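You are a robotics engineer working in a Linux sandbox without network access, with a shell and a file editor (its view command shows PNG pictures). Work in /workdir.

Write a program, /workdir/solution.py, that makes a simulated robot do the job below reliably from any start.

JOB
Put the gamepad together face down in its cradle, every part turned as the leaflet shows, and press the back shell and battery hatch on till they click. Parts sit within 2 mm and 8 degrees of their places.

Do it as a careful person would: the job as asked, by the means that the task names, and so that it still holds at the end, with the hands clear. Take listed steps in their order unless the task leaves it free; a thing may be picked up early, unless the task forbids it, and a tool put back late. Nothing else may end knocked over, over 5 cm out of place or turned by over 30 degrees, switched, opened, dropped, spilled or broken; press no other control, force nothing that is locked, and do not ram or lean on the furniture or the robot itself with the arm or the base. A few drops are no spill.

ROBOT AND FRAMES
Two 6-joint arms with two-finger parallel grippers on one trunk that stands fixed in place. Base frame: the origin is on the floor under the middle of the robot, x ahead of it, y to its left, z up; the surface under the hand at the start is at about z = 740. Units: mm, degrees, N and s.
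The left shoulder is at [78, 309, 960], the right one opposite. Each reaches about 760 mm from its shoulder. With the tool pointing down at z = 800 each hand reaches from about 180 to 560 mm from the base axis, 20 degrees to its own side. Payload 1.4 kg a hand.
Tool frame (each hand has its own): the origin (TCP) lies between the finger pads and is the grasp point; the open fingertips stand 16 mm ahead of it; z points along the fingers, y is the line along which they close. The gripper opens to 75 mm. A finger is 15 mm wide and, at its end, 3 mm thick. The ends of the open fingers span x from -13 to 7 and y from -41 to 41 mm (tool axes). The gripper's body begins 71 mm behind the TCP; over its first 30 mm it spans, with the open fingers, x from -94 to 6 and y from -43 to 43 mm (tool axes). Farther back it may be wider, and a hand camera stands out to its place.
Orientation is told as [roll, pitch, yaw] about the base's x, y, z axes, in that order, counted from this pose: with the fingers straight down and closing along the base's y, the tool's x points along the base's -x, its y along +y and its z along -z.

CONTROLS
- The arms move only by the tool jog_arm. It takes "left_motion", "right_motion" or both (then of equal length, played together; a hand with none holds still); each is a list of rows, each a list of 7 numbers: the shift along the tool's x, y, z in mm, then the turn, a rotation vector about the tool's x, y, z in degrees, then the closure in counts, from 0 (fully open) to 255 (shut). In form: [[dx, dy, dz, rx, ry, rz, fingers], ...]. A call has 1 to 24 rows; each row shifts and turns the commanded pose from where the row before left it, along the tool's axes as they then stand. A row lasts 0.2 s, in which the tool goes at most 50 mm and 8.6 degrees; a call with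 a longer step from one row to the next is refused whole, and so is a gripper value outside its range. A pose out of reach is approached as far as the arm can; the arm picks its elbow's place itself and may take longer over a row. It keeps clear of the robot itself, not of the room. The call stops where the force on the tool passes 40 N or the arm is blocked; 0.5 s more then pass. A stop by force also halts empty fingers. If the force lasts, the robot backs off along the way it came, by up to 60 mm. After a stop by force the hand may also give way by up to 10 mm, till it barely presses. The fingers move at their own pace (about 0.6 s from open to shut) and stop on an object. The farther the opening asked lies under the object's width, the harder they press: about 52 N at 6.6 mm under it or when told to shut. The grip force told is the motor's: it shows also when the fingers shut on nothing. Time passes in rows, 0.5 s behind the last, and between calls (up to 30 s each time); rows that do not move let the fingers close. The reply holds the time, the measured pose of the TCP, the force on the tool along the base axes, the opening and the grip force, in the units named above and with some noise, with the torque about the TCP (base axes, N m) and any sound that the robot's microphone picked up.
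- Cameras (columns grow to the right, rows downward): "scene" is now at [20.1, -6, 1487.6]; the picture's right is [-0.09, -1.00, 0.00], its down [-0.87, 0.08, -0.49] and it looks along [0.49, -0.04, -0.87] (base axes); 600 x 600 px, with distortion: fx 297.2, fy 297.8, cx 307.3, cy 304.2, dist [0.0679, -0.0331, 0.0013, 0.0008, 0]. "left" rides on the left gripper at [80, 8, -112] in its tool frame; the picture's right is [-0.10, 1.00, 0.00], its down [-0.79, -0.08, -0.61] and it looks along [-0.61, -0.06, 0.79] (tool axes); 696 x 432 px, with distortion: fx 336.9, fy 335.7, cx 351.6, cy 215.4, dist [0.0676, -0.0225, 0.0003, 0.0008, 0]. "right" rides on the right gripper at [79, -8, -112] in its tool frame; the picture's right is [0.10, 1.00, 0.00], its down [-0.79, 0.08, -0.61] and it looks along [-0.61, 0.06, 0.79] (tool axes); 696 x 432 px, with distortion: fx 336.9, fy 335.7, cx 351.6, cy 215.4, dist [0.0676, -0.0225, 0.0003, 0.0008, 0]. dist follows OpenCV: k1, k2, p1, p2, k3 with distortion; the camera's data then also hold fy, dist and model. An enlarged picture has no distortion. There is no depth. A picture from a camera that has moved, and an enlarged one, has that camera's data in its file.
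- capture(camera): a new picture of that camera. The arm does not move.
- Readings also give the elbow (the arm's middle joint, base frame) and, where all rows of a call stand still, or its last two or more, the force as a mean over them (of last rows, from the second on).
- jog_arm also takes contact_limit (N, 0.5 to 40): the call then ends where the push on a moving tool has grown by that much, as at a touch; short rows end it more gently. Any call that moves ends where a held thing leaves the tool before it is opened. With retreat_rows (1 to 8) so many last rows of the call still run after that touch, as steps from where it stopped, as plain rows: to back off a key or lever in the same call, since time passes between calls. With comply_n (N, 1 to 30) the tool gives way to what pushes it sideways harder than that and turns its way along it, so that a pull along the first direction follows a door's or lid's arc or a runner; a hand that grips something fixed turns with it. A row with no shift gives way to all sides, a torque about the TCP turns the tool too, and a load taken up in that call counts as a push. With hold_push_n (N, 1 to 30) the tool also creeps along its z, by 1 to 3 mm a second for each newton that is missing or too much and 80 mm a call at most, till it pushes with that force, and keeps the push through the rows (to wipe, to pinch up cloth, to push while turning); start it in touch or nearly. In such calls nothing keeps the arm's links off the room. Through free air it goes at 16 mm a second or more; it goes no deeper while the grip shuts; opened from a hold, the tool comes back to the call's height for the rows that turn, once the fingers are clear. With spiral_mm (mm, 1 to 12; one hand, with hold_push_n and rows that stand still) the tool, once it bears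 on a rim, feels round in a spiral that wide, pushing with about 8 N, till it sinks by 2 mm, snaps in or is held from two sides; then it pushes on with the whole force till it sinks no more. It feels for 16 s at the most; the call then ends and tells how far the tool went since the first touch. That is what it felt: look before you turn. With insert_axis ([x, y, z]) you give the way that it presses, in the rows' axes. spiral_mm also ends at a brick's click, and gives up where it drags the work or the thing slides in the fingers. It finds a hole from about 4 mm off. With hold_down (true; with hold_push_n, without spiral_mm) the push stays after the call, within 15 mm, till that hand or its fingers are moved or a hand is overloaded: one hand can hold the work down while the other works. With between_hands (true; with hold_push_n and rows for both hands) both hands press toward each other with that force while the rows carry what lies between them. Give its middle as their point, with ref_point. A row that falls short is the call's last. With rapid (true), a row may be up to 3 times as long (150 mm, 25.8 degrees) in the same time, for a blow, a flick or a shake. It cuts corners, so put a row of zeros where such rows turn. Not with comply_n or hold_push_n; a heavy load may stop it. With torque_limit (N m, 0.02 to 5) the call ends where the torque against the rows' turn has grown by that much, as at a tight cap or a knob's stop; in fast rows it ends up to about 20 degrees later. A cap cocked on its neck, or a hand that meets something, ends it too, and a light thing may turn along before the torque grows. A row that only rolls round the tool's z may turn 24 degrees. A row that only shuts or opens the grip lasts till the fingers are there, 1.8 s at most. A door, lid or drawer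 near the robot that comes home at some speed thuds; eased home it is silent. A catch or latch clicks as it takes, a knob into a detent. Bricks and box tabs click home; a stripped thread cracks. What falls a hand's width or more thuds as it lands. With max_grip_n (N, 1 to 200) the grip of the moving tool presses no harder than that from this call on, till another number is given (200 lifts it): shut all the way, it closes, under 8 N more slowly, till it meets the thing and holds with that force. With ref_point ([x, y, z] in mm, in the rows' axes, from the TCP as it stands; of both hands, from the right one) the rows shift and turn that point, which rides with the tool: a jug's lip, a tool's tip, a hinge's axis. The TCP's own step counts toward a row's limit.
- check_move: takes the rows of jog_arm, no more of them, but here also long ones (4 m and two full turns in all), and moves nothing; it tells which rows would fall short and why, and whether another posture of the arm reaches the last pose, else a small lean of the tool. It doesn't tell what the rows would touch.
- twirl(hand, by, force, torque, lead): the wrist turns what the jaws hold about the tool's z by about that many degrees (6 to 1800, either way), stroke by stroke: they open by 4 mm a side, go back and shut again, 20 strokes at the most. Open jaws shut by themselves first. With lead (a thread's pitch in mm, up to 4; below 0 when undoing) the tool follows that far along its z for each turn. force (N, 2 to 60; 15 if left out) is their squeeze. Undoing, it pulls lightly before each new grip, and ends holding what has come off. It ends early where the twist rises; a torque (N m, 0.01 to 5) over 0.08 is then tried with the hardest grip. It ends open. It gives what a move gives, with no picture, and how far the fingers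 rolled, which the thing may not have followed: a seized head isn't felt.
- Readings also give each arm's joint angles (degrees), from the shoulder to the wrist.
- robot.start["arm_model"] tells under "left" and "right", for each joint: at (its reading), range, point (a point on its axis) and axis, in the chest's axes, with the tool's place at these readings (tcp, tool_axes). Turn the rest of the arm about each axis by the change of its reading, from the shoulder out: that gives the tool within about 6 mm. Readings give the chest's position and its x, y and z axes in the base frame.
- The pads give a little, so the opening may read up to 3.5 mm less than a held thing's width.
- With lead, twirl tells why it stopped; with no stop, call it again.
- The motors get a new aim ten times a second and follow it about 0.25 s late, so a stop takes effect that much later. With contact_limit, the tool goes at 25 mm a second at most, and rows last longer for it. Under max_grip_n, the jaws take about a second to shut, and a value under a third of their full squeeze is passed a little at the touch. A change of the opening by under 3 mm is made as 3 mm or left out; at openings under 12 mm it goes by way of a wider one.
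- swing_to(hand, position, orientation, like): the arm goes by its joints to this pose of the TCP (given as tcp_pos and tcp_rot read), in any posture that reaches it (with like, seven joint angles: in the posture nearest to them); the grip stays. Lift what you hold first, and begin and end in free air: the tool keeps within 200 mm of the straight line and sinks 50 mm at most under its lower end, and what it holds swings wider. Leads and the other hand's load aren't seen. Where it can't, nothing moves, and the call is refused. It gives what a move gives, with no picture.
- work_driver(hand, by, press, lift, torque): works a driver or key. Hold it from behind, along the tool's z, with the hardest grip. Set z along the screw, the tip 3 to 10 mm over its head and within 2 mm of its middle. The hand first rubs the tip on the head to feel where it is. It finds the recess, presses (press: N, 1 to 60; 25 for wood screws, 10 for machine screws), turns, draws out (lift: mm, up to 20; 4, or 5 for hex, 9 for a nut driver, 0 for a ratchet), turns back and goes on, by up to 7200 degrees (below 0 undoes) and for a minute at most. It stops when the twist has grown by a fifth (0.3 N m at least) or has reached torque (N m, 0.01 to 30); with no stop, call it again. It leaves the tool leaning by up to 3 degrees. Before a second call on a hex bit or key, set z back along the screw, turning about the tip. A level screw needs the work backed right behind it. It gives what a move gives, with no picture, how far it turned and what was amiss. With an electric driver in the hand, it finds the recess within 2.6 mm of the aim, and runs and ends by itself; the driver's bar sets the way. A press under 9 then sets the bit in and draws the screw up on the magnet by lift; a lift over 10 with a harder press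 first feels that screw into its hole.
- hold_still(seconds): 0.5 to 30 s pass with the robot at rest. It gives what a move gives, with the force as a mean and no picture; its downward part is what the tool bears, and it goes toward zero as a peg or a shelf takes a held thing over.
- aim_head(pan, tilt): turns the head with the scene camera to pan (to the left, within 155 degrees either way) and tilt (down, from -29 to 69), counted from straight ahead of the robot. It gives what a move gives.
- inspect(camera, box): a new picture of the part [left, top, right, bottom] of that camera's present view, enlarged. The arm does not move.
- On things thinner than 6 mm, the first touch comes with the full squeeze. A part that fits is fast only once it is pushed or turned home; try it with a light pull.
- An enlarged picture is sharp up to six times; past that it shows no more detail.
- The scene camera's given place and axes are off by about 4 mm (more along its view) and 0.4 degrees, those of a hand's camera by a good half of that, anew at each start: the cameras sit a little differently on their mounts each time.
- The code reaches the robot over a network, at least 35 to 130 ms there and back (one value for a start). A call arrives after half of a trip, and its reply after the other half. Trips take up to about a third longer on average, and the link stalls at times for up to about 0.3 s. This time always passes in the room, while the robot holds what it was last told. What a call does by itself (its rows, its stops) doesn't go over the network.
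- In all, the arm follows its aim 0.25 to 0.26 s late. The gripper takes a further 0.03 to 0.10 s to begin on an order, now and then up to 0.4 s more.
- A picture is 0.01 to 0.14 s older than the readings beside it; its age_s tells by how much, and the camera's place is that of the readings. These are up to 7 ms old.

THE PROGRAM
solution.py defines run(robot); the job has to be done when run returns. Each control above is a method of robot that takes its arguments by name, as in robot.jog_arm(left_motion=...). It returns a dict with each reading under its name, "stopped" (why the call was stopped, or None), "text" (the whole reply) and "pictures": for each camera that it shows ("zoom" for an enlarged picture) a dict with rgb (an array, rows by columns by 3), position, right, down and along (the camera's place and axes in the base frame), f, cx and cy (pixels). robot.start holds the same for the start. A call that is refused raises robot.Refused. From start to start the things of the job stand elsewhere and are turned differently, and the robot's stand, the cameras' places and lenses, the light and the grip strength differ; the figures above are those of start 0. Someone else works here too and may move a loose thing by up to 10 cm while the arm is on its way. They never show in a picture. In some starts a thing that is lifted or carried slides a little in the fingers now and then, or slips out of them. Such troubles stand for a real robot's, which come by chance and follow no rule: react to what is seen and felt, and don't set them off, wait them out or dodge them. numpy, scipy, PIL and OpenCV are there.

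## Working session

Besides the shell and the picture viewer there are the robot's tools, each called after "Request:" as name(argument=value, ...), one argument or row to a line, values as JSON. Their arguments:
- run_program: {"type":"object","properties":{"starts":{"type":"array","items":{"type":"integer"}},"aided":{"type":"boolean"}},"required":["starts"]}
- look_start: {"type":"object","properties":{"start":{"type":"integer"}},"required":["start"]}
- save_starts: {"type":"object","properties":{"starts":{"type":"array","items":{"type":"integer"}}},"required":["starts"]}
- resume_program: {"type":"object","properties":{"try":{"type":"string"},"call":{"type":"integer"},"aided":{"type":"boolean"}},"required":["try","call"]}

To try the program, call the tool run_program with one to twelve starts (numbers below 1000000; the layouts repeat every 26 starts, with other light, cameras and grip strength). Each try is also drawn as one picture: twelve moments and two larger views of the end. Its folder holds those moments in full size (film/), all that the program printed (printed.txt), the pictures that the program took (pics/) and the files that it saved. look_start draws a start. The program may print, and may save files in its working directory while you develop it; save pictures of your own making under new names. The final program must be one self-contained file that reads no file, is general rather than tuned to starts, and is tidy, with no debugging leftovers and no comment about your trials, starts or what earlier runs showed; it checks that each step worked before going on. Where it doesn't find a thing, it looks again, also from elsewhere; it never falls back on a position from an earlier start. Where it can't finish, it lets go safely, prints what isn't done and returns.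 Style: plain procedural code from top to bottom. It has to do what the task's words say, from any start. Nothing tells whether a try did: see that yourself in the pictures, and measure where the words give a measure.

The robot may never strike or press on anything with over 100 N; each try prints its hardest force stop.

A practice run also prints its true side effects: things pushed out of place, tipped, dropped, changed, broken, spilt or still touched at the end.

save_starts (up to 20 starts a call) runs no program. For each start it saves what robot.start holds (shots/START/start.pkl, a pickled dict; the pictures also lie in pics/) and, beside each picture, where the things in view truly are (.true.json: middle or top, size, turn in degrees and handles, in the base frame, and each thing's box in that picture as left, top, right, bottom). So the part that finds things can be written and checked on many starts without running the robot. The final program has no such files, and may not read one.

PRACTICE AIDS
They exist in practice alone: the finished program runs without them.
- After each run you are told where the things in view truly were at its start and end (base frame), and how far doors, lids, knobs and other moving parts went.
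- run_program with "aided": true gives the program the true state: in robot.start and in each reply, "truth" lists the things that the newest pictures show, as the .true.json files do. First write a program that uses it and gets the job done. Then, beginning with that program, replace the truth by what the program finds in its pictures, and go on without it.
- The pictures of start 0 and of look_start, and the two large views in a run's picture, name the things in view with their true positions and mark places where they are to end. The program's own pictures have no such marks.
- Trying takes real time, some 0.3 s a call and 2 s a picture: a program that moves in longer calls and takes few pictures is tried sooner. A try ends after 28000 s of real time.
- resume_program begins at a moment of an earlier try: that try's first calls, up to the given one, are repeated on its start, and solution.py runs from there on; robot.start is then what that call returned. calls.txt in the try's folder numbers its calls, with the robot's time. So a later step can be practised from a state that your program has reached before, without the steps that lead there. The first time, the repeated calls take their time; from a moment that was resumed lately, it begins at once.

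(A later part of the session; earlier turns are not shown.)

```bash
cd /workdir; cat src/i_find.py src/j_plan.py src/k_move.py
```

```text
# ---------------------------------------------------------------- finding parts

def balance(view):
    """Learn a camera's colour cast from the mat."""
    grid = np.mgrid[-105:170:5, -330:330:5].reshape(2, -1).T
    pixels = project(view, carry(STATION['cradle'], level(grid, MAT - PLATE)))
    colours = sample(smooth(view), pixels[((pixels > 0) & (pixels < view['size'])).all(1)])[:, 0]
    colours = colours[colours[:, 1] > 1.15 * colours[:, 0]]
    lit = colours[colours[:, 1] >= np.percentile(colours[:, 1], 40)]
    STATION['gain', view['camera']] = np.float32(COLOURS['mat'] / np.median(lit, axis=0))


def likeness(camera, colours, wanted):
    """How well colours in a picture agree with a wanted one (0 to 1), allowing for shade and gloss."""
    wanted = np.log(np.float32(wanted) + 12)
    difference = np.log(colours * STATION['gain', camera] + 12) - wanted
    shade, vividness = difference.mean(-1, keepdims=True), norm(wanted - wanted.mean(-1, keepdims=True))
    hue = norm(difference - shade) / (0.09 + 0.25 * vividness)
    return np.exp(-0.5 * (hue ** 2 + (shade[..., 0] / 0.55) ** 2))


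def colour_match(kind, T, view, others=()):
    """How well the picture has a part's colours where the part would show them."""
    sight = carry(inv(T), view['pose'][:3, 3]) - kind['skin']
    facing = (kind['normals'] * sight).sum(1) / norm(sight)
    weights = np.maximum(facing - 0.25, 0) * (0.3 + np.maximum(kind['normals'] @ T[2, :3], 0)) * kind['tints'].any(1)
    seen = np.nonzero(weights)[0]
    seen = seen[in_sight(kind['model'], T, view, kind['skin'][seen], others)]
    if len(seen) < 3:
        return 0
    colours = sample(smooth(view), project(view, carry(T, kind['skin'][seen])))[:, 0]
    return np.average(likeness(view['camera'], colours, kind['tints'][seen]), weights=weights[seen])


def reduced(view, factor):
    if ('reduced', factor) not in view:
        rgb = cv2.resize(view['rgb'], None, fx=1 / factor, fy=1 / factor, interpolation=cv2.INTER_AREA)
        view['reduced', factor] = dict(camera=view['camera'], rgb=rgb, f=view['f'] / factor, size=np.array(rgb.shape[1::-1]),
                                       centre=(view['centre'] + 0.5) / factor - 0.5)
    view['reduced', factor].update(pose=view['pose'], blockers=view['blockers'])
    return view['reduced', factor]


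def reduction(model, scale):
    """How far a picture can be reduced for a rough search."""
    return max(1, round(scale * (model['radius'] / 10) ** 0.6 / 2.4))


def pixels_per_mm(view, point):
    return view['f'] / ((point - view['pose'][:3, 3]) @ view['pose'][:3, 2])


def lying(kind, R, view, point, floor=None):
    """The pose, on the line of sight to a point, at which a part turned by R lies on the ground."""
    pixel, skin, floor = project(view, point), kind['skin'] @ R.T, STATION['floor'] if floor is None else floor
    point = on_level(view, pixel, MAT - skin[:, 2].min())[0]
    for _ in range(2):
        point = on_level(view, pixel, (height_at(floor, skin + point) - skin[:, 2]).max())[0]
    return frame(R, point)


def ranked(pairs):
    return sorted(pairs, key=lambda pair: -pair[0])


def usualness(kind, T):
    """Most parts lie the right way up, and few of the others lean."""
    upright = (T[2, :3] @ kind['symmetries'][:, :3, 2].T).max()
    resting = (T[2, :3] @ kind['symmetries'][:, :3, :3] @ kind['lies'][:, 2].T).max()
    return 1 if upright > 0.985 else 0.9 if resting > 0.985 else 0.82


def judge(kind, T, view, prior, others=(), reaches=(4, 2.5), expected=None):
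    """Fit a part in one picture and score the result by its edges and colours."""
    T, support, _ = fit(kind['model'], T, [view], prior, others, reaches, expected, gap=3)
    return support * (0.25 + 0.75 * np.sqrt(colour_match(kind, T, view, others))), T


def recognise(kind, view, poses, reach, doubt, others=()):
    """Try poses up to `reach` mm from where a part is thought to be, and lean the best ones. Gives a
    score and a pose."""
    model, scale = kind['model'], pixels_per_mm(view, poses[0][:3, 3])
    factor = reduction(model, scale)
    small, tilt_doubt = reduced(view, factor), min(scale / 2, 6)
    prior = belief(doubt, doubt, doubt, tilt_doubt, tilt_doubt, 20)

    def judged(results, view, *reaches):
        results = [judge(kind, T, view, prior, others, *reaches) for _, T in results]
        return ranked((score * usualness(kind, T), T) for score, T in results)

    def best_of(poses, reach, count):
        rests = {}
        for start in poses:
            T, votes = slide(model, start, small, reach, others, 1 + (scale / factor > 1.7))
            sight = T[:3, 3] - view['pose'][:3, 3]
            T = at(*sight * (start[2, 3] - T[2, 3]) / min(sight[2], -0.3 * norm(sight))) @ T
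            rests.setdefault(tuple(T[2, :3].round()), []).append((votes * usualness(kind, T), T))
        slid = [(votes * (0.3 + colour_match(kind, T, small, others)), T)
                for rest in rests.values() for votes, T in ranked(rest)[:3]]
        return judged(ranked(slid)[:count], small)

    results = best_of(poses, reach, 6)
    if results[0][0] > 0.2:
        leans = np.vstack([level(circle(0, 0, 14, 6), 0), level(circle(0, 0, 28, 6), 0), [(0, 0, 6), (0, 0, -6)]])
        results += best_of([shifted(T, np.r_[0, 0, 0, lean]) for _, T in results[:2] for lean in leans], 3, 3)
    return judged(ranked(results)[:3], view, (2 * factor + 1, factor + 2, 2.5)[factor == 1:])[0]


def silhouettes(view, bodies):
    mask = np.zeros(view['rgb'].shape[:2], np.uint8)
    for model, T in bodies:
        for piece in model['solids']:
            corners = np.int32(project(view, carry(T, piece['points'])).clip(-3000, 3000))
            cv2.fillConvexPoly(mask, cv2.convexHull(corners), 1)
    return mask


def candidates(kind, views, known):
    """Places where the head camera sees a new patch of a part's colour and size, the likeliest first."""
    found, radius = [], min(kind['model']['radius'], 40)
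    for view in views:
        small = reduced(view, 2)
        scale, new = small['f'] / 850, 1 - widened(silhouettes(small, known), 2)
        like = likeness('scene', smooth(small), COLOURS[kind['colour']]) * new
        inner, outer = (cv2.GaussianBlur(like, (0, 0), k * radius * scale) for k in (0.35, 1.1))
        edges = edge_map(small, 1) * new[..., None]
        edges = cv2.GaussianBlur(np.dstack([edges, norm(edges)]), (0, 0), 0.6 * radius * scale)
        response = (inner - 0.5 * outer) * np.minimum((edges[..., 2] - norm(edges[..., :2])) * radius / 1.5, 1)
        peaks = (response == widened(response, int(radius * scale))) & (response > 0.01)
        found += zip(response[peaks], on_level(small, np.argwhere(peaks)[:, ::-1].reshape(-1, 2), MAT + 10))
    places = []
    for _, point in ranked(found):
        x, y, _ = carry(inv(STATION['cradle']), point)
        if -205 < x < 262 and -440 < y < 345 and all(norm(point - other) > radius for other in places):
            places.append(point)
    return places


def overlap(heights, kind, T):
    return np.mean(height_at(heights, carry(T, kind['skin'])) > 0)


def missing(name, parts):
    """How many more parts of a kind are needed than there are in a list."""
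    return sum(step == name for step, _ in STEPS[len(PLACED):]) - sum(part['name'] == name for part in parts)


def survey(robot, names, in_shell=False):
    """Look the work place over with the head camera for the loose parts of these kinds."""
    for hand in SIDE:
        park(robot, hand)
    views = [snap(robot, 'scene', carry(STATION['cradle'], [x, y, 0])) for x in (-80, 140) for y in (240, 40, -160, -340)]
    LOOSE[:] = [part for part in LOOSE if part['name'] not in names]
    claimed, seen = STATION['fixed'] * (STATION['fixed'] > PLATE + (20 if in_shell else -0.5)), []
    for part in LOOSE:
        stamp(claimed, part['kind']['model']['solids'], part['pose'])
    known = [(part['kind']['model'], part['pose']) for part in LOOSE] + [(TRUNK, at())]
    known += [(gripper(75), tool_pose(hand)) for hand in SIDE] + [(CRADLE, STATION['cradle'])] * (not in_shell)
    known += [(part['kind']['model'], STATION['cradle'] @ part['pose']) for part in PLACED if part['name'] == names[0]] if in_shell else []
    for name in [name for name in KINDS if name in names]:
        kind, radius = KINDS[name], KINDS[name]['model']['radius']
        sure = 0.56 if radius < 30 else 0.43
        mistaken = [place for other, place in MISTAKEN if other == name]
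        for point in candidates(kind, views, known)[:8 + len(mistaken)]:
            if missing(name, LOOSE + [part for part in seen if part['score'] > sure]) <= 0:
                break
            view = min(views, key=lambda v: abs(project(v, point) - v['size'] / 2).max())
            if radius > 50 or abs(project(view, point) - 300).max() + 1.2 * radius * pixels_per_mm(view, point) > 300:
                view = snap(robot, 'scene', point, 1.6 * radius)
            poses = [lying(kind, R, view, point) for R in kind['lies']]
            score, T = recognise(kind, view, poses, min(radius * 0.7, 14) + radius ** 2 / 130, 2)
            T = lying(kind, T[:3, :3], view, T[:3, 3])
            score *= 0.6 ** sum(norm(T[:3, 3] - place) < radius for place in mistaken)
            note('candidate', name, view=view, items=[(kind['model'], T)], score=score, T=T, colour=colour_match(kind, T, view))
            if not any(part['score'] > score and norm(T[:3, 3] - part['pose'][:3, 3]) < radius / 2 for part in seen):
                seen = [part for part in seen if part['name'] != name or norm(T[:3, 3] - part['pose'][:3, 3]) > radius / 2]
                seen.append(dict(name=name, kind=kind, pose=T, score=score))
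        known += [(kind['model'], part['pose']) for part in seen if part['name'] == name and part['score'] > sure]
    for part in sorted(seen, key=lambda p: -p['score']):
        if missing(part['name'], LOOSE) > 0 and part['score'] * (1 - overlap(claimed, part['kind'], part['pose'])) > 0.2:
            LOOSE.append(part)
            stamp(claimed, part['kind']['model']['solids'], part['pose'])
# ---------------------------------------------------------------- choosing grasps

HOVER, REGRASP = 30, 5
STAGING_AREAS = np.array([(390, 230), (370, 0), (390, -230)])


def clearance_maps(heights):
    return heights, widened(heights, 2), widened(heights, 6)


def gap_for(width, spare):
    return np.clip(width + spare, 13, 75)


def effort(hand, tools, openings, slack, drop, maps):
    """How unwelcome each tool pose is, and how far it must rise to clear its surroundings. It may rise by
    `slack` along the part, and by `drop` more if the part is let go that much early."""
    size, tools = tools.shape[:-2], tools.reshape(-1, 4, 4)
    openings, slack = (np.broadcast_to(values, size).ravel() for values in (openings, slack))
    costs, lifts = np.full(len(tools), np.inf), np.zeros(len(tools))
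    k = np.nonzero(tools[:, 2, 2] < -0.55)[0]
    q = joints_for(hand, tools[k])
    room = np.minimum(leeway(q), leeway(joints_for(hand, raised(tools[k], HOVER + 4))))
    k, strain = k[room > 3], 5 * np.exp(-room[room > 3] / 10) + 0.04 * (70 - q[room > 3, 2]).clip(0)
    lift = lift_needed(maps[2], tools[k], BODY_POINTS, openings[k]) + 3
    k, strain, lift = (values[lift < slack[k] + drop + 2] for values in (k, strain, lift))
    lift = np.maximum(lift_needed(maps[0], tools[k], TIP_POINTS, openings[k]) + 0.6, lift.clip(0))
    crowding = np.clip(lift_needed(maps[1], tools[k], TIP_POINTS, openings[k]) + 0.6 - lift, 0, 5)
    lean, slant = np.degrees(np.arccos(np.clip([-tools[k, 2, 2], -tools[k, 2, :3] @ SIGHT], -1, 1)))
    excess = lift - slack[k] - drop
    costs[k] = ((lean / 35) ** 2 + (slant / 50) ** 2 + strain + 0.25 * crowding + 0.12 * lift +
                0.2 * (lift - slack[k]).clip(0) + np.where(excess > 2, np.inf, 3 * excess.clip(0)))
    lifts[k] = np.minimum(lift, slack[k] + drop + 0.7)
    return costs.reshape(size), lifts.reshape(size)


def grasp_effort(hand, kind, poses, spare, drop, maps):
    """`effort` for each grasp of a part at a pose, or at each of several."""
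    return effort(hand, poses[..., None, :, :] @ kind['grasps'], gap_for(kind['width'], spare), kind['slack'], drop, maps)


def seat_effort(hand, kind, seat, maps):
    """The effort of seating a part that is held with each grasp, turned whichever way is allowed."""
    costs, lifts = grasp_effort(hand, kind, seat, 3.5, kind['drop'], maps)
    best = np.take_along_axis(kind['twins'], costs[kind['twins']].argmin(0)[None], 0)[0]
    return costs[best], lifts[best]


def staging_poses(part, heights):
    """For each way a part can lie, free places on the mat near each arm, between them and near the part."""
    kind = part['kind']
    spots = carry(STATION['cradle'], level(np.mgrid[-104:175:10, -335:340:10].reshape(2, -1).T, MAT - PLATE))
    uneven = widened(np.uint8(abs(heights - MAT) > 0.5), 3 if kind['model']['radius'] > 30 else 15)
    spots, poses = spots[height_at(uneven, spots) == 0], []
    for R in kind['lies']:
        skin = kind['skin'] @ R.T
        free = spots[height_at(uneven, spots[:, None] + skin[::1 if kind['model']['radius'] > 30 else 8]).max(1) == 0]
        if len(free):
            nearest = {norm(free[:, :2] - area).argmin() for area in [*STAGING_AREAS, part['pose'][:2, 3]]}
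            poses += [frame(R, free[k] - [0, 0, skin[:, 2].min()]) for k in nearest]
    if not poses:
        raise Failure('there is no free place on the mat')
    return np.array(poses)


def stopovers(part, seat):
    """Poses in which a part can be put down to be gripped anew, the effort from each of them to its seat,
    and for each hand and grasp the least effort by way of them."""
    kind, maps = part['kind'], clearance_maps(obstacle_map(part, False))
    poses = staging_poses(part, maps[0])
    direct = {hand: seat_effort(hand, kind, seat, maps)[0] for hand in SIDE}
    takes, puts = {}, {}
    for hand in SIDE:
        costs = grasp_effort(hand, kind, poses, 6, 0, maps)[0]
        takes[hand] = functools.reduce(np.minimum, (costs[:, twin] for twin in kind['twins']))
        turns_ = takes[hand].reshape(len(poses), -1, 72)
        puts[hand] = np.min([np.roll(turns_, k, 2) + 0.4 * abs(k) for k in range(-2, 3)], 0).reshape(len(poses), -1)
    onward = direct
    for _ in range(3):
        rests = REGRASP + np.min([(takes[hand] + kind['cost'] + onward[hand]).min(1) for hand in SIDE], 0)
        detour = {hand: (puts[hand] + rests[:, None]).min(0) for hand in SIDE}
        onward = {hand: np.minimum(direct[hand], detour[hand]) for hand in SIDE}
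    return poses, rests, detour


def plan(part, seat):
    """The best way to pick a part up: the hand, the tool's pose, the part's width there, and whether the
    part can then go straight to its seat."""
    kind, options = part['kind'], []
    here, there = clearance_maps(obstacle_map(part)), clearance_maps(obstacle_map(part, False))
    tools, picks = part['pose'] @ kind['grasps'], {}
    for hand in SIDE:
        costs, lifts = grasp_effort(hand, kind, part['pose'], 6, 0, here)
        way = np.nan_to_num(abs(joints_for(hand, tools) - ARMS[hand]['q']).max(1))
        picks[hand] = costs + kind['cost'] + 0.8 * np.tanh(way / 40), lifts
        onward, higher = seat_effort(hand, kind, seat, there)
        options.append((picks[hand][0] + onward, np.maximum(lifts, np.minimum(higher, kind['slack'])), hand, True))
    if min(option[0].min() for option in options) > REGRASP + 5:
        detour = stopovers(part, seat)[2]
        options += [(picks[hand][0] + detour[hand], picks[hand][1], hand, False) for hand in SIDE]
    costs, lifts, hand, direct = min(options, key=lambda option: option[0].min())
    k = costs.argmin()
    if np.isinf(costs[k]):
        raise Failure(f'no grasp reaches the {part["name"]}')
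    note('plan', part['name'], hand, direct, cost=costs[k], pick=picks[hand][0][k], lift=lifts[k], width=kind['width'][k], q=joints_for(hand, tools[k]), lean=np.degrees(np.arcsin(tools[k][2, :2])))
    return hand, raised(tools[k], lifts[k]), kind['width'][k], direct


def best_place(hand, poses, rests, tilts, drop):
    """Of these poses for the held part, the easiest: its effort, the pose, and from how high to let go."""
    arm = ARMS[hand]
    part, held = arm['held'], arm['held']['in_hand']
    tipped = frame(rotation(np.outer(tilts, held[1, :3])))
    poses = poses[:, None, None] @ part['kind']['symmetries'][:, None] @ tipped
    costs, lifts = effort(hand, poses @ inv(held), gap_for(part['width'], 3.5), 0, drop, clearance_maps(obstacle_map()))
    costs += np.reshape(rests, (-1, 1, 1)) + 0.08 * np.abs(tilts)
    k = np.unravel_index(costs.argmin(), costs.shape)
    return costs[k], poses[k], lifts[k]


# ---------------------------------------------------------------- moving about

def clearance(hand, tools, heights):
    """How far the hand, with what it holds, would have to rise to be over the map."""
    arm, points = ARMS[hand], [BODY_POINTS, TIP_POINTS[::9]]
    if arm['held']:
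        points.append(np.insert(carry(arm['held']['in_hand'], arm['held']['kind']['skin'][::3]), 3, 0, axis=1))
    return lift_needed(heights, tools, np.vstack(points), arm['opening'])


def overhead(hand, T, heights):
    """Joint angles from a pose straight up till it is over the map, as far as the arm reaches."""
    lift = max(clearance(hand, T, heights)[0], 0)
    steps = [h for h in (6, *range(16, 200, 16)) if h < lift + 8] if lift else []
    poses = itertools.takewhile(lambda P: leeway(joints_for(hand, P)) > 1, (raised(T, h) for h in steps))
    return [exact_joints(hand, P) for P in poses]


def travel(robot, hand, goal, target=None):
    """Rise clear of everything, cross over and come straight down to a pose."""
    arm, heights = ARMS[hand], widened(obstacle_map(target), 20) + 10
    up = [arm['q']] + overhead(hand, tool_pose(hand), heights)
    down = overhead(hand, goal, heights)[::-1] + [exact_joints(hand, goal)]
    way = norm(offset(forward(hand, up[-1]), forward(hand, down[0]))[:3])
    across = up[-1] + (down[0] - up[-1]) * easing(max(way / 30, abs(up[-1] - down[0]).max() / 5.2))
    lifts = np.zeros(len(across))
    for _ in range(35):
        poses = [corrected(hand, q, arm['correction']) for q in across - np.outer(lifts, SHOULDER)]
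        low = clearance(hand, poses, heights) > 3
        if not low.any():
            break
        lifts += low
    across[:, 1] -= np.minimum(np.maximum.accumulate(lifts), np.maximum.accumulate(lifts[::-1])[::-1])
    follow(robot, hand, up[1:] + list(across) + down, learn=True)


def park(robot, hand):
    """Take a hand up and out to its side, clear of the other hand and of the head camera's view."""
    if abs(PARKED[hand] - ARMS[hand]['q']).max() > 5:
        travel(robot, hand, corrected(hand, PARKED[hand], ARMS[hand]['correction']))


def visit(robot, hand, goal, target=None):
    """Travel with the other hand out of the way."""
    park(robot, 'left' if hand == 'right' else 'right')
    travel(robot, hand, goal, target)


def rise(robot, hand, height):
    T = tool_pose(hand)
    while height > 0 and leeway(joints_for(hand, raised(T, height))) < 1:
        height -= 3
    glide(robot, hand, [raised(T, height / 6), raised(T, height)], 12)
```

```bash
cd /workdir; cat src/l_handle.py
```

```text
# ---------------------------------------------------------------- looking at parts with a hand's camera

def surroundings(part=None):
    """The models and poses of everything that may hide a part."""
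    bodies = [(FIXTURES, STATION['cradle']), (SHELL, STATION['shell'])]
    bodies += [(other['kind']['model'], STATION['shell'] @ other['pose']) for other in PLACED]
    return bodies + [(other['kind']['model'], other['pose']) for other in LOOSE if other is not part]


def forget(part):
    LOOSE[:] = [other for other in LOOSE if other is not part]


def lookout(part, turn):
    """A hand, and a pose for it that gives its camera a steep view of a part."""
    point, radius = part['pose'][:3, 3], part['kind']['model']['radius']
    heights, options = widened(obstacle_map(part), 15) + 8, []
    for hand, pitch, farther in itertools.product(SIDE, range(-5, 50, 5), (0, 25, 50)):
        bearing = np.degrees(np.arctan2(point[1] - 300 * SIDE[hand], point[0] - 60))
        for share in (1, 0.5, 0):
            T = viewpoint(point, bearing + turn * share, pitch, 180 + 1.2 * radius + farther, 15 + radius / 14)
            q = joints_for(hand, T)
            if leeway(q) > 8:
                at_work = abs(PARKED[hand] - ARMS[hand]['q']).max() > 5
                cost = pitch + farther / 3 + abs(turn) * (1 - share) - 12 * at_work - SIDE[hand] * point[1] / 15
                options.append((-cost - 3 * max(clearance(hand, T, heights)[0], 0), (hand, T)))
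    if not options:
        raise Failure(f'the {part["name"]} is out of reach')
    return ranked(options)[0][1]


def grounded(part, T, view, score):
    """A part's size tells its distance and its tilt only roughly, so set it onto what bears it."""
    kind = part['kind']
    ups = (kind['lies'][:, 2] @ kind['symmetries'][:, :3, :3]).reshape(-1, 3) @ T[:3, :3].T
    tilt = np.degrees(np.cross(ups[ups[:, 2].argmax()], [0, 0, 1]))
    floors = -widened(-STATION['floor'], 2), widened(obstacle_map(part, False), 1)
    if norm(tilt) < 10:
        flats = [lying(kind, rotation(tilt) @ T[:3, :3], view, T[:3, 3], floor) for floor in floors + (None,)]
        flat = min(flats, key=lambda P: abs(P[2, 3] - T[2, 3]))
        flat_score, flat = judge(kind, flat, view, belief(2, 2, 0.1, 0.2, 0.2, 10), surroundings(part), (8, 4, 2.5))
        note('  flat', score=flat_score, free=score, tilt=tilt, dz=flat[2, 3] - T[2, 3])
        if flat_score > 0.88 * score:
            return flat
    low, high = (lying(kind, T[:3, :3], view, T[:3, 3], floor) for floor in floors)
    return sorted([low, T, high], key=lambda P: P[2, 3])[1]


def examine(robot, hand, part, doubt, any_way_up=True):
    """Find a loose part, up to `doubt` mm from where it is thought to be. Tells whether it is there."""
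    kind, point = part['kind'], part['pose'][:3, 3]
    view = snap(robot, hand, point, kind['model']['radius'] + doubt)
    poses = [part['pose']] + [lying(kind, R, view, point) for R in kind['lies'] if any_way_up]
    score, T = recognise(kind, view, poses, doubt, 3, surroundings(part))
    if score > 0.3:
        T = grounded(part, T, view, score)
    note('examine', part['name'], view=view, items=[(kind['model'], T)], score=score, off=offset(T, part['pose']), T=T, up=T[2, :3])
    if score > 0.3:
        part['pose'] = T
    return score > 0.3


def find(robot, name, seat):
    """A loose part of this kind, seen from close by."""
    for attempt in range(6):
        parts = [part for part in LOOSE if part['name'] == name]
        if parts:
            part = min(parts, key=lambda p: norm(p['pose'][:3, 3] - seat[:3, 3]) - 1000 * p.get('handled', 0))
            for turn in (0, 45):
                hand, T = lookout(part, turn)
                visit(robot, hand, T, part)
                if ARMS[hand]['opening'] < 70:
                    set_fingers(robot, hand, 75)
                if examine(robot, hand, part, 14):
                    return part
            MISTAKEN.append((name, part['pose'][:3, 3]))
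        survey(robot, {step for step, _ in STEPS[len(PLACED):]} if attempt % 2 == 0 else [name], attempt % 2)
    raise Failure(f'no {name} was found')


def cross_turn(view, T, others):
    """By how much the direction pad's cross is turned from a pose that fits its disc."""
    prior = belief(0.1, 0.1, 0.1, 0.2, 0.2, 3, axes=T[:3, :3])
    fits = [fit(CROSS, T @ at(yaw=yaw), [view], prior, others, (6, 3), gap=3) for yaw in range(-42, 48, 6)]
    P, support, _ = max(fits, key=lambda f: f[1])
    note('  cross', view=view, items=[(CROSS, P)], supports=np.array([f[1] for f in fits]), turn=rotvec((inv(T) @ P)[:3, :3])[2])
    return at(yaw=rotvec((inv(T) @ P)[:3, :3])[2] if support > 0.3 else 0)


def locate_held(view, hand, others=()):
    """Measure how the held part sits in the fingers. What the picture cannot tell is taken from how it was
    gripped, unless it has clearly slid. Tells whether the part was seen."""
    part, T = ARMS[hand]['held'], tool_pose(hand)
    if ARMS[hand]['opening'] < part['width'] - 5:
        raise Failure(f'the {part["name"]} slipped out of the fingers')
    kind, last = part['kind'], T @ part['in_hand']
    factor = reduction(kind['model'], pixels_per_mm(view, last[:3, 3]))
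    small, pinch, reaches = reduced(view, factor), at(*carry(T, PINCH)), (2 * factor + 1, factor + 2, 2.5)
    firm, loose = (belief(*spreads, axes=T[:3, :3], pivot=pinch[:3, 3] - last[:3, 3])
                   for spreads in ((0.8, 0.4, 0.5, 0.8, 2, 0.8), (1.5, 0.6, 2, 1.5, 6, 1.5)))
    starts = [last, slide(kind['model'], last, small, 1.5, others)[0]]
    score, P = ranked(judge(kind, P, view, firm, others, reaches, T @ part['gripped']) for P in starts)[0]
    turned = [pinch @ frame(rotation(angle * T[:3, 1])) @ inv(pinch) @ last for angle in (0, -10, 10, -22, 22)]
    results = ranked(judge(kind, slide(kind['model'], Q, small, 8, others)[0], small, loose, others) for Q in turned)
    free_score, Q = ranked(judge(kind, Q, view, loose, others, reaches) for _, Q in results[:2])[0]
    note('held', view=view, items=[(kind['model'], P), (kind['model'], Q)], score=score, off=offset(inv(T) @ P, part['gripped']), free=free_score, slid=offset(inv(T) @ Q, part['gripped']))
    if free_score > 1.4 * score + 0.05:
        score, P, part['gripped'] = free_score, Q, inv(T) @ Q
        note('SLID')
    if score > 0.2:
        turn = cross_turn(view, P, others) if part['name'] == 'direction pad' else at()
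        part.update(in_hand=inv(T) @ P @ turn, gripped=part['gripped'] @ turn)
    return score > 0.2


def locate_base(view, doubt, others):
    """Refine the pose of the front shell, on the back shell once that is on."""
    model, local, hiding = SHELL, at(), [(part['kind']['model'], STATION['shell'] @ part['pose']) for part in PLACED]
    for k, part in enumerate(PLACED):
        if part['name'] == 'back shell':
            model, local, hiding = part['kind']['model'], part['pose'], hiding[k + 1:]
    expected = shifted(STATION['cradle'], offset(STATION['shell'], STATION['cradle']) * [1, 1, 0, 0, 0, 1]) @ local
    prior, others = belief(doubt, doubt, 0.2, 0.2, 0.2, 0.3), hiding + others
    scale = pixels_per_mm(view, expected[:3, 3])
    starts = [expected, slide(model, expected, view, 2 + 2 * doubt, others, max(1, round(scale / 3)))[0]]
    fits = [fit(model, T, [view], prior, others, (max(0.8 * scale, 4), 4, 2.5), expected) for T in starts]
    T, support, _ = max(fits, key=lambda f: f[1])
    note('base', view=view, items=[(model, T)], support=support, off=offset(T, expected), total=offset(T @ inv(local), STATION['cradle']))
    if support > 0.25:
        STATION['shell'] = T @ inv(local)


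# ---------------------------------------------------------------- picking and placing

def held_pose(hand):
    return tool_pose(hand) @ ARMS[hand]['held']['in_hand']


def widest_gap(grasp, width, heights):
    """How far to open the fingers for a grasp: as wide as leaves them well clear of everything."""
    gaps = gap_for(width, np.array([12, 9, 6]))
    clear = lift_needed(widened(heights, 2), [grasp] * 3, TIP_POINTS, gaps) < 0
    return gaps[np.argmax(clear | [False, False, True])]


def pick(robot, part, seat):
    """Grip a part and lift it. Gives the hand, and whether the grasp suits the seat."""
    kind = part['kind']
    for look in range(4):
        hand, grasp, width, direct = plan(part, seat)
        change = offset(raised(grasp, HOVER), tool_pose(hand))
        if look and norm(change[:3]) < 10 and norm(change[3:]) < 17:
            break
        visit(robot, hand, raised(grasp, HOVER), part)
        set_fingers(robot, hand, 75)
        if not examine(robot, hand, part, 7, False):
            raise Failure(f'the {part["name"]} is not where it was')
    else:
        raise Failure(f'no grasp of the {part["name"]} was settled on')
    arm, weights = ARMS[hand], np.array([0.4, 0.4, 0.4, 0.05, 0.05, 0.05])
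    set_fingers(robot, hand, widest_gap(grasp, width, obstacle_map(part)))
    glide(robot, hand, [raised(grasp, 20), raised(grasp, 14)], 6, learn=True)
    line_up(robot, hand, raised(grasp, 14), PINCH, weights / 2, 2)
    glide(robot, hand, [on_arc(hand, grasp, 2.5)], 4, learn=True)
    for _ in range(3):
        angle = line_up(robot, hand, grasp, PINCH, weights, 2)
        if angle < 0.08:
            break
        dip(robot, hand, angle)
    view = snap(robot, hand, part['pose'][:3, 3], kind['model']['radius'] + 5)
    note('before closing', view=view, items=[(kind['model'], part['pose'])], off=offset(tool_pose(hand), grasp), gap=arm['opening'])
    if (tool_pose(hand) - grasp)[2, 3] > 2.5:
        raise Failure(f'the fingers met something on their way to the {part["name"]}')
    nominal, actual = inv(grasp) @ part['pose'], inv(tool_pose(hand)) @ part['pose']
    gripped = shifted(nominal, offset(actual, nominal) * [1, 0, 1, 0, 1, 0])
    set_fingers(robot, hand, 0, max_grip_n=kind['force'])
    note('closed', arm['opening'], width, force=arm['reply'][hand + '_grip_force'])
    part.update(in_hand=gripped, gripped=gripped, width=width, handled=1)
    if not width - 4.5 < arm['opening'] < width + 2.5:
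        let_go(robot, hand, part)
        raise Failure(f'the fingers did not close on the {part["name"]}')
    forget(part)
    arm['held'] = part
    rise(robot, hand, HOVER)
    return hand, check_held(robot, hand) and direct


def check_held(robot, hand):
    radius = ARMS[hand]['held']['kind']['model']['radius']
    return locate_held(snap(robot, hand, held_pose(hand)[:3, 3], radius + 8), hand)


def let_go(robot, hand, part):
    """Open the fingers just enough, and take them straight up."""
    arm = ARMS[hand]
    if arm['held']:
        part['pose'], arm['held'] = held_pose(hand), None
        LOOSE.append(part)
    set_fingers(robot, hand, gap_for(max(part['width'], arm['opening']), 3.5), rows=2)
    rise(robot, hand, HOVER)
    set_fingers(robot, hand, 75)


def sink(robot, hand, level_of, lift):
    """Lower the held part straight down till it is `lift` over a pose, or will go no further."""
    for _ in range(3):
        way = held_pose(hand)[2, 3] - level_of[2, 3] - lift
        note('  sink', way)
        if way < 0.7:
            return
        glide(robot, hand, [raised(tool_pose(hand), -min(way, 12))], 2.5)


def put_down(robot, hand, seat):
    """Lay the held part on the mat so that it can be gripped better."""
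    part = ARMS[hand]['held']
    poses, rests, _ = stopovers(part, seat)
    cost, pose, lift = best_place(hand, poses, rests.clip(0, 100), (-10, -5, 0, 5, 10), 3)
    if np.isinf(cost):
        raise Failure(f'there is no place to put the {part["name"]} down')
    lift = max(lift, MAT + 0.3 - carry(pose, part['kind']['skin'])[:, 2].min())
    note('put down', cost=cost, pose=pose, lift=lift)
    visit(robot, hand, raised(pose, lift + 12) @ inv(part['in_hand']))
    check_held(robot, hand)
    sink(robot, hand, pose, lift)
    let_go(robot, hand, part)


def observe(robot, hand, seat, doubt):
    """Measure the held part and the shell in one picture. Tells whether both were seen."""
    model, T = ARMS[hand]['held']['kind']['model'], held_pose(hand)
    view = snap(robot, hand, [T[:3, 3], (STATION['shell'] @ seat)[:3, 3]], max(model['radius'] + 6, 22))
    locate_base(view, doubt, [(model, T)])
    seen = locate_held(view, hand, surroundings()[1:])
    note('observed', offset(held_pose(hand), STATION['shell'] @ seat))
    return seen


def insert(robot, hand, seat):
    """Lower the held part into its place, given in the shell's frame, and let it go. Tells whether it went in."""
    part = ARMS[hand]['held']
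    kind, entry = part['kind'], part['kind']['entry']
    cost, pose, lift = best_place(hand, (STATION['shell'] @ seat)[None], 0, (0,), kind['drop'] + 2)
    note('insert', part['name'], cost=cost, lift=lift, q=joints_for(hand, pose @ inv(part['in_hand'])))
    if np.isinf(cost):
        return False
    seat, lever = inv(STATION['shell']) @ pose, np.radians(kind['lever'])
    weights = np.array([1, 1, 1, 0.1 + lever / 3, 0.1 + lever / 3, 0.02 + lever])
    tip = inv(seat)[:3, :3] @ [0, 0, kind['skin'][:, 2].min()]

    def goal(height):
        return at(*aside, height) @ STATION['shell'] @ seat @ inv(part['in_hand'])

    aside = 0, 0
    visit(robot, hand, goal(entry + 12))
    if not observe(robot, hand, seat, 2):
        return False
    for aside in ((0, 0), (0, 0), (1.2, 0), (-1.2, 0), (0, 1.2), (0, -1.2)):
        glide(robot, hand, [goal(entry + 8), on_arc(hand, goal(entry), 4.5)], 4, learn=True)
        for _ in range(2):
            observe(robot, hand, seat, 0.7)
            angle = line_up(robot, hand, goal(entry), carry(part['in_hand'], tip), weights)
        dip(robot, hand, angle + 0.2)
        note('dipped', offset(held_pose(hand), STATION['shell'] @ seat))
        sink(robot, hand, STATION['shell'] @ seat, lift)
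        observe(robot, hand, seat, 0.7)
        if (held_pose(hand) - STATION['shell'] @ seat)[2, 3] < max(lift + 1.5, entry - 3, kind['proud'] + 1):
            let_go(robot, hand, part)
            return True
        note('BLOCKED')
        rise(robot, hand, 10)
    return False


def check_seat(robot, hand, part, seat):
    """Whether a part that was let go lies in its place."""
    kind = part['kind']
    view = snap(robot, hand, (STATION['shell'] @ seat)[:3, 3], max(kind['model']['radius'] + 8, 22))
    locate_base(view, 1, [(kind['model'], STATION['shell'] @ seat)])
    place = min(STATION['shell'] @ seat @ kind['symmetries'], key=lambda P: norm(offset(P, part['pose'])[3:]))
    others, prior = surroundings(part), belief(1, 1, 0.1, 0.5, 0.5, 3)
    score, T = recognise(kind, view, [place, raised(place, 4)], 6, 1, others)
    levelled = frame(place[:3, :3], on_level(view, project(view, T[:3, 3]), place[2, 3])[0])
    fits = [judge(kind, P, view, prior, others, reaches, place) for P in (place, levelled) for reaches in ((10, 5, 2.5), (4, 2.5))]
    home_score, P = ranked(fits)[0]
    note('SEAT', part['name'], view=view, items=[(kind['model'], P)], score=home_score, off=offset(P, place), free=score, free_off=offset(T, place))
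    part['pose'] = T
    return home_score > max(0.72 * score, 0.2) and norm(offset(P, place)[:3]) < 1.3


def press(robot, point):
    """Press straight down on a point with shut fingertips. Gives the hand, and whether something clicked."""
    leaning = np.array([tool(point, yaw, pitch) for yaw in range(-180, 180, 15) for pitch in range(-30, 35, 5)])
    tools, maps = leaning @ at(-1.5, 0, -16), clearance_maps(obstacle_map())
    efforts = {hand: effort(hand, tools, 0, 3, 0, maps) for hand in SIDE}
    hand = min(SIDE, key=lambda hand: efforts[hand][0].min())
    k = efforts[hand][0].argmin()
    T = raised(tools[k], efforts[hand][1][k])
    note('press', hand, cost=efforts[hand][0][k], lift=efforts[hand][1][k], q=joints_for(hand, T), lean=np.degrees(np.arcsin(T[2, :2])))
    visit(robot, hand, raised(T, 25))
    set_fingers(robot, hand, 0, max_grip_n=15)
    glide(robot, hand, [raised(T, 10)], 5)
    line_up(robot, hand, raised(T, 10), PINCH, np.array([0.4, 0.4, 0.4, 0.05, 0.05, 0.05]), 2)
    glide(robot, hand, [raised(T, -1)], 3)
    checkpoint('touch')
    return hand, push(robot, hand)


def push(robot, hand):
    arm = ARMS[hand]
    for force in (20, 30):
        down = -read_pose(arm['reply'], hand)[2, :3]
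        command(robot, hand, [inverse(hand, arm['aim'])] * 20, hold_push_n=force, insert_axis=down.tolist())
        note('pushed', force, arm['reply']['text'], tool=tool_pose(hand))
        clicked = 'click' in arm['reply']['text']
        if clicked:
            break
    rise(robot, hand, HOVER)
    note('risen', tool=tool_pose(hand))
    set_fingers(robot, hand, 75)
    return clicked


def recover(robot):
    """After a mishap: raise the hands, and note where a part that has slipped out should lie."""
    for hand, arm in ARMS.items():
        part = arm['held']
        if part:
            set_fingers(robot, hand, 0, rows=4)
        if part and arm['opening'] < part['width'] - 5:
            part['pose'], arm['held'] = held_pose(hand), None
            part['pose'][2, 3] += lift_needed(obstacle_map(), part['pose'], part['kind']['skin'])[0]
            LOOSE.append(part)
        if tool_pose(hand)[2, 3] < PLATE + 70:
            rise(robot, hand, HOVER)
        if not arm['held']:
            set_fingers(robot, hand, 75)


def fit_part(robot, name, seat):
    """Find a part and put it into its place; where that goes wrong, begin again."""
    for _ in range(10):
        STATION['shell'] = STATION['cradle']
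        try:
            for hand in SIDE:
                if ARMS[hand]['held']:
                    put_down(robot, hand, STATION['shell'] @ seat)
            part = find(robot, name, STATION['shell'] @ seat)
            hand, direct = pick(robot, part, STATION['shell'] @ seat)
            if not (direct and insert(robot, hand, seat)):
                continue
            if part['kind']['proud']:
                checkpoint('lying' + name[:4])
                hand, clicked = press(robot, carry(STATION['shell'] @ seat, part['kind']['crown']))
            if check_seat(robot, hand, part, seat):
                forget(part)
                PLACED.append(dict(part, pose=seat))
                return
            note('NOT SEATED')
        except Failure as trouble:
            note('TROUBLE', trouble)
            recover(robot)
    raise Failure(f'the {name} could not be fitted')
```

```bash
cd /workdir; cat dev/r2.py; cat dev/ed.py; cat dev/off.py; cat dev/resume.sh; cat dev/tp.py; cat dev/ts.py
```

```text
def run(robot):
    restore()
    hand = 'left'; LOOSE[:] = []
    set_fingers(robot, hand, 25)
    for yaw, y, leans in ((-90, 150, (0, 30, 35, 40, 44, 48, 52, 56)), (-90, 260, (0, -25, -30, -35, -38, -41, -44, -48))):
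        for pitch in leans:
            T = tool([305, y, 760], yaw, pitch)
            def low(T, pts): 
                w = carry(T, pts[:, :3] + pts[:, 3:] * [0, ARMS[hand]['opening'] / 2, 0]); k = w[:, 2].argmin(); return w[k, 2] - TABLE, pts[k, :3]
            h = min(low(T, TIP_POINTS)[0], low(T, BODY_POINTS)[0])
            T = raised(T, -h)
            if leeway(joints_for(hand, T)) < 3: note('skip', pitch); continue
            travel(robot, hand, raised(T, 25))
            glide(robot, hand, [raised(T, 12), raised(T, -8)], 2.5)
            P = tool_pose(hand)
            note('lean', np.degrees(np.arcsin(P[2, :2])), 'tip', *low(P, TIP_POINTS), 'body', *low(P, BODY_POINTS), q=ARMS[hand]['q'], F=np.array(ARMS[hand]['reply'][hand + '_force']))
            rise(robot, hand, 40)
def sub(f,*pairs):
    f=f if '/' in f else __import__('glob').glob('/workdir/src/'+f+'*')[0]
    s=open(f).read()
    for a,b in zip(pairs[::2],pairs[1::2]):
        assert a in s,(f,a)
        s=s.replace(a,b)
    open(f,'w').write(s)
def between(f,a,b,new):
    f=f if '/' in f else __import__('glob').glob('/workdir/src/'+f+'*')[0]
    s=open(f).read(); i=s.index(a); j=s.index(b,i+1) if b else len(s)
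    open(f,'w').write(s[:i]+new+s[j:])
import os; os.environ['OMP_NUM_THREADS']=os.environ['OPENBLAS_NUM_THREADS']='1'
import lib, pickle, glob, json, sys, time
from lib import *
from mont import mont, gam
np.set_printoptions(precision=2,suppress=True,linewidth=220)
for f in glob.glob('/workdir/pics/m*.png'): os.remove(f) if time.time()-os.path.getmtime(f)>45 else 0
def rundir(run): return run if run.startswith('/') else glob.glob(f'/workdir/runs/{run}*')[0]
class Log:
    def __init__(s,run):
        s.dir=rundir(run); s.d=pickle.load(open(s.dir+'/log.pkl','rb')); s.views=s.d['views']; s.notes=s.d['notes']; s.files=sorted(glob.glob(s.dir+'/pics/*_zoom.png'),key=lambda f:int(os.path.basename(f).split('_')[0]))
    def __getitem__(s,n):
        v=dict(s.views[n]); v['rgb']=cv2.imread(s.files[n])[...,::-1].copy()
        v['blockers']=[(gripper(v['opening']),v['tool'])] if 'tool' in v else []
        return v
    def items(s,n):
        M={'shell':SHELL,'holes':SHELL_HOLES,**{k:v['model'] for k,v in getattr(lib,'KINDS',{}).items()}}
        return [(M[name],T) for m,w,its in s.notes if m==n for name,T in its if name in M]
    def restore(s):
        for h,a in s.d['arms'].items(): ARMS[h]=dict(a,held=None)
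        STATION.update(s.d['station'])
def draw(view,items,g=0.7,others=(),im=None):
    im=gam(view['rgb'],g) if im is None else im; cols=[(255,0,0),(0,255,255),(255,255,0),(255,0,255)]
    for k,(M,T) in enumerate(items):
        P,D=edge_points(M,T,view,others,gap=4,most=1200)
        if len(P):
            for u,v in project(view,carry(T,P)): cv2.circle(im,(int(round(u*16)),int(round(v*16))),8,cols[k%4],-1,cv2.LINE_AA,4)
    return im
def p6(T): return np.r_[T[:3,3],rotvec(T[:3,:3])]
def ortho(view,T,z,xr,yr,s=5,g=0.6,grid=10):
    """x up, y left"""
    xs=np.arange(xr[1],xr[0],-1/s); ys=np.arange(yr[1],yr[0],-1/s); Y,X=np.meshgrid(ys,xs)
    uv=project(view,carry(T,np.c_[X.ravel(),Y.ravel(),np.full(X.size,z)])).reshape(*X.shape,2).astype(np.float32)
    im=gam(cv2.remap(view['rgb'],uv,None,cv2.INTER_CUBIC),g)
    for x in range(int(np.ceil(xr[0]/grid))*grid,xr[1],grid):
        for y in range(int(np.ceil(yr[0]/grid))*grid,yr[1],grid):
            cv2.drawMarker(im,(int((yr[1]-y)*s),int((xr[1]-x)*s)),(255,0,0) if x and y else (0,255,255),cv2.MARKER_CROSS,5)
    return im
if __name__=='__main__':
    L=Log(sys.argv[1]); ids=[]
    for a in sys.argv[2].split(','): ids+=list(range(int(a.split('-')[0]),int(a.split('-')[-1])+1))
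    cols=int(sys.argv[3]) if len(sys.argv)>3 else 3; sc=float(sys.argv[4]) if len(sys.argv)>4 else 0.66
    mont([draw(L[i],L.items(i) if len(sys.argv)<=5 else []) for i in ids],cols,sc=sc,labels=ids)
#!/bin/bash
# usage: resume.sh extra.py run_dir checkpoint -> solution.py that goes on from that checkpoint
cd /workdir; dev/build.sh $1
python3 - $2 $3 <<'E'
import sys,pickle,base64,glob
f=glob.glob(f'runs/{sys.argv[1]}*/ck_{sys.argv[2]}.pkl')[0]; b=open(f,'rb').read()
open('solution.py','a').write(f"RESUME = {base64.b64encode(b)!r}\n"); print(f,'call',pickle.loads(b)['call'])
E
from off import *
import lib
def setup(s):
    L=Log(f'014_start{s}'); L.restore(); STATION['shell']=STATION['cradle']; map_station(); LOOSE.clear(); PLACED.clear()
    for n,T,sc in pickle.load(open(f'/tmp/survey{s}.pkl','rb')):
        if n=='cell' and abs(T[2,1])>0.15:
            R=rotation(np.cross(T[:3,1],[0,0,1])/norm(np.cross(T[:3,1],[0,0,1]))*-np.degrees(np.arcsin(T[2,1])))@T[:3,:3]; T=frame(R,[*T[:2,3],757.5])
        LOOSE.append(dict(name=n,kind=KINDS[n],pose=T,score=sc))
def job(s):
    setup(s); out=[]; N=[]; lib.note=lambda *w,**k:N.append(k); t=time.time()
    for i,(name,seat) in enumerate(STEPS):
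        local=seat if i<17 else STEPS[16][1]@seat; S=STATION['shell']@local
        part=min([p for p in LOOSE if p['name']==name],key=lambda p:norm(p['pose'][:3,3]-S[:3,3]))
        try:
            hand,T,w,d=plan(part,S); k=N[-1]
            if k['cost']>7 or not d or '-v' in sys.argv: out.append(f"{name[:5]} {hand[0]}{'' if d else '*'} {k['cost']:.1f}({k['pick']:.1f}) p{k['lean'][0]:.0f} l{k['lift']:.1f} w{w:.0f}")
        except Failure as e: out.append(name[:5]+' FAIL')
        LOOSE[:]=[p for p in LOOSE if p is not part]; PLACED.append(dict(part,pose=local))
    return f'{s} {time.time()-t:.0f}s: '+'; '.join(out)
if __name__=='__main__':
    from multiprocessing import Pool
    for r in Pool(2).map(job,[int(a) for a in sys.argv[1].split(',')]): print(r)
from off import *
import lib
SH=[(0,0),(-100,0),(-100,100),(0,0),(0,-50),(-100,100),(-50,50),(0,0),(-100,150),(0,150),(50,50),(0,0),(-50,100)]
def mosaic(V,point):
    """virtual 6x picture about a point, from the tiles"""
    v=dict(V[0]); v={k:x for k,x in v.items() if k in('camera','pose','f','size','centre','blockers')}
    c=project(v,point)[0]; v['centre']=v['centre']-(c-300).round(); im=np.zeros((600,600,3),np.uint8)
    for t in V:
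        d=v['centre']-t['centre']*v['f']/t['f']; k=v['f']/t['f']; A=np.float32([[k,0,d[0]],[0,k,d[1]]])
        m=cv2.warpAffine(np.ones((600,600),np.uint8),A,(600,600),flags=cv2.INTER_NEAREST); m=cv2.erode(m,np.ones((3,3)))>0
        im[m]=cv2.warpAffine(t['rgb'],A,(600,600),flags=cv2.INTER_CUBIC)[m]
    v['rgb']=im; return v
def one(s,verbose=False):
    L=Log(f'014_start{s}'); L.restore(); STATION['shell']=STATION['cradle']; balance(L[0]); map_station(); V=[L[i] for i in range(2,10)]; it=iter(V); LOOSE.clear()
    lib.snap=lambda r,c,p,m=0: next(it) if m==0 else mosaic(V,p); lib.park=lambda *a:0; C=[]
    lib.note=lambda *w,**k: C.append((w[1],k['score'],k['T'],k['colour'],k['view']))
    t=time.time(); survey(None,list(KINDS)); t=time.time()-t
    return L,V,C,list(LOOSE),t
def crop(view,M,T,r=None):
    c=project(view,T[:3,3])[0]; r=int(M['radius']*pixels_per_mm(view,T[:3,3])*1.5)+4; k=120/(2*r)
    v=dict(view,f=view['f']*k,centre=(view['centre']-c)*k+60,size=np.array([120,120]))
    v['rgb']=cv2.warpAffine(view['rgb'],np.float32([[k,0,60-c[0]*k],[0,k,60-c[1]*k]]),(120,120),flags=cv2.INTER_CUBIC)
    return draw(v,[(M,T)],0.7)
def job(s):
    L,V,C,parts,t=one(s); truth={}; pickle.dump([(p['name'],p['pose'],p['score']) for p in parts],open(f'/tmp/survey{s}.pkl','wb'))
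    for c,ts in L.d['truth']:
        for x in ts: truth[x['name'],tuple(x['centre'])]=x
    off=STATION['cradle'][:3,3]-[473.5+SH[s][0],-30+SH[s][1],760]; out=[]; bad=[]; cols={}
    for p in parts:
        pos=p['pose'][:3,3]-off; x=min(truth.values(),key=lambda x:norm(pos-x['centre'])); d=norm(pos-x['centre']); tilt=np.degrees(np.arccos(p['pose'][2,2].clip(-1,1)))
        v=[c[4] for c in C if c[2] is p['pose']][0]
        flag=(d>9 or (p['name'].split()[-1] not in x['name']) or (abs(tilt-x['tilt'])>12 and p['name']!='cell' and not (p['name'][:5]=='shoul' and tilt>168))) and p['name'] not in('back shell','hatch') and not (p['name']=='cell' and d>30 and abs(p['pose'][2,1])<0.3)
        if flag or p['score']<0.45: out.append(f"{p['name']} sc{p['score']:.2f} d{d:.0f} t{tilt:.0f}/{x['tilt']}"); im=crop(v,p['kind']['model'],p['pose']); cv2.putText(im,f"{s} {p['name'][:6]}",(2,10),0,0.4,(255,255,0)); bad.append(im)
        k=p['kind']; T=p['pose']; up=(k['normals']@T[2,:3]>0.6); up[up]=in_sight(k['model'],T,v,k['skin'][up],())
        for n,c in COLOURS.items():
            m=up&(k['tints']==c).all(1)
            if m.sum()>2 and not flag: cols.setdefault(n,[]).append(np.median(sample(smooth(v),project(v,carry(T,k['skin'][m])))[:,0]*STATION['gain','scene'],0))
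    rej=[f'{c[0][:6]}{c[1]:.2f}' for c in C if not any(c[2] is p['pose'] for p in parts) and c[1]>0.38]
    return f'{s}: n={len(parts)} cands={len(C)} {t:.0f}s | '+'; '.join(out)+' | rej '+' '.join(rej),bad,cols
if __name__=='__main__':
    from multiprocessing import Pool
    R=Pool(2).map(job,[int(a) for a in sys.argv[1].split(',')] if len(sys.argv)>1 else [0,2,3,4,5,6,7,8,9,10,11,12])
    for r in R: print(r[0])
    if '-c' in sys.argv:
        for n in COLOURS:
            a=np.array(sum((r[2].get(n,[]) for r in R),[]))
            if len(a): d=np.log(a+12); print(n,np.median(a,0).round(),(d-d.mean(1)[:,None]).std(0),d.mean(1).std().round(2),end='; ')
    B=sum((r[1] for r in R),[])
    if B: mont(B[:66],11)
```

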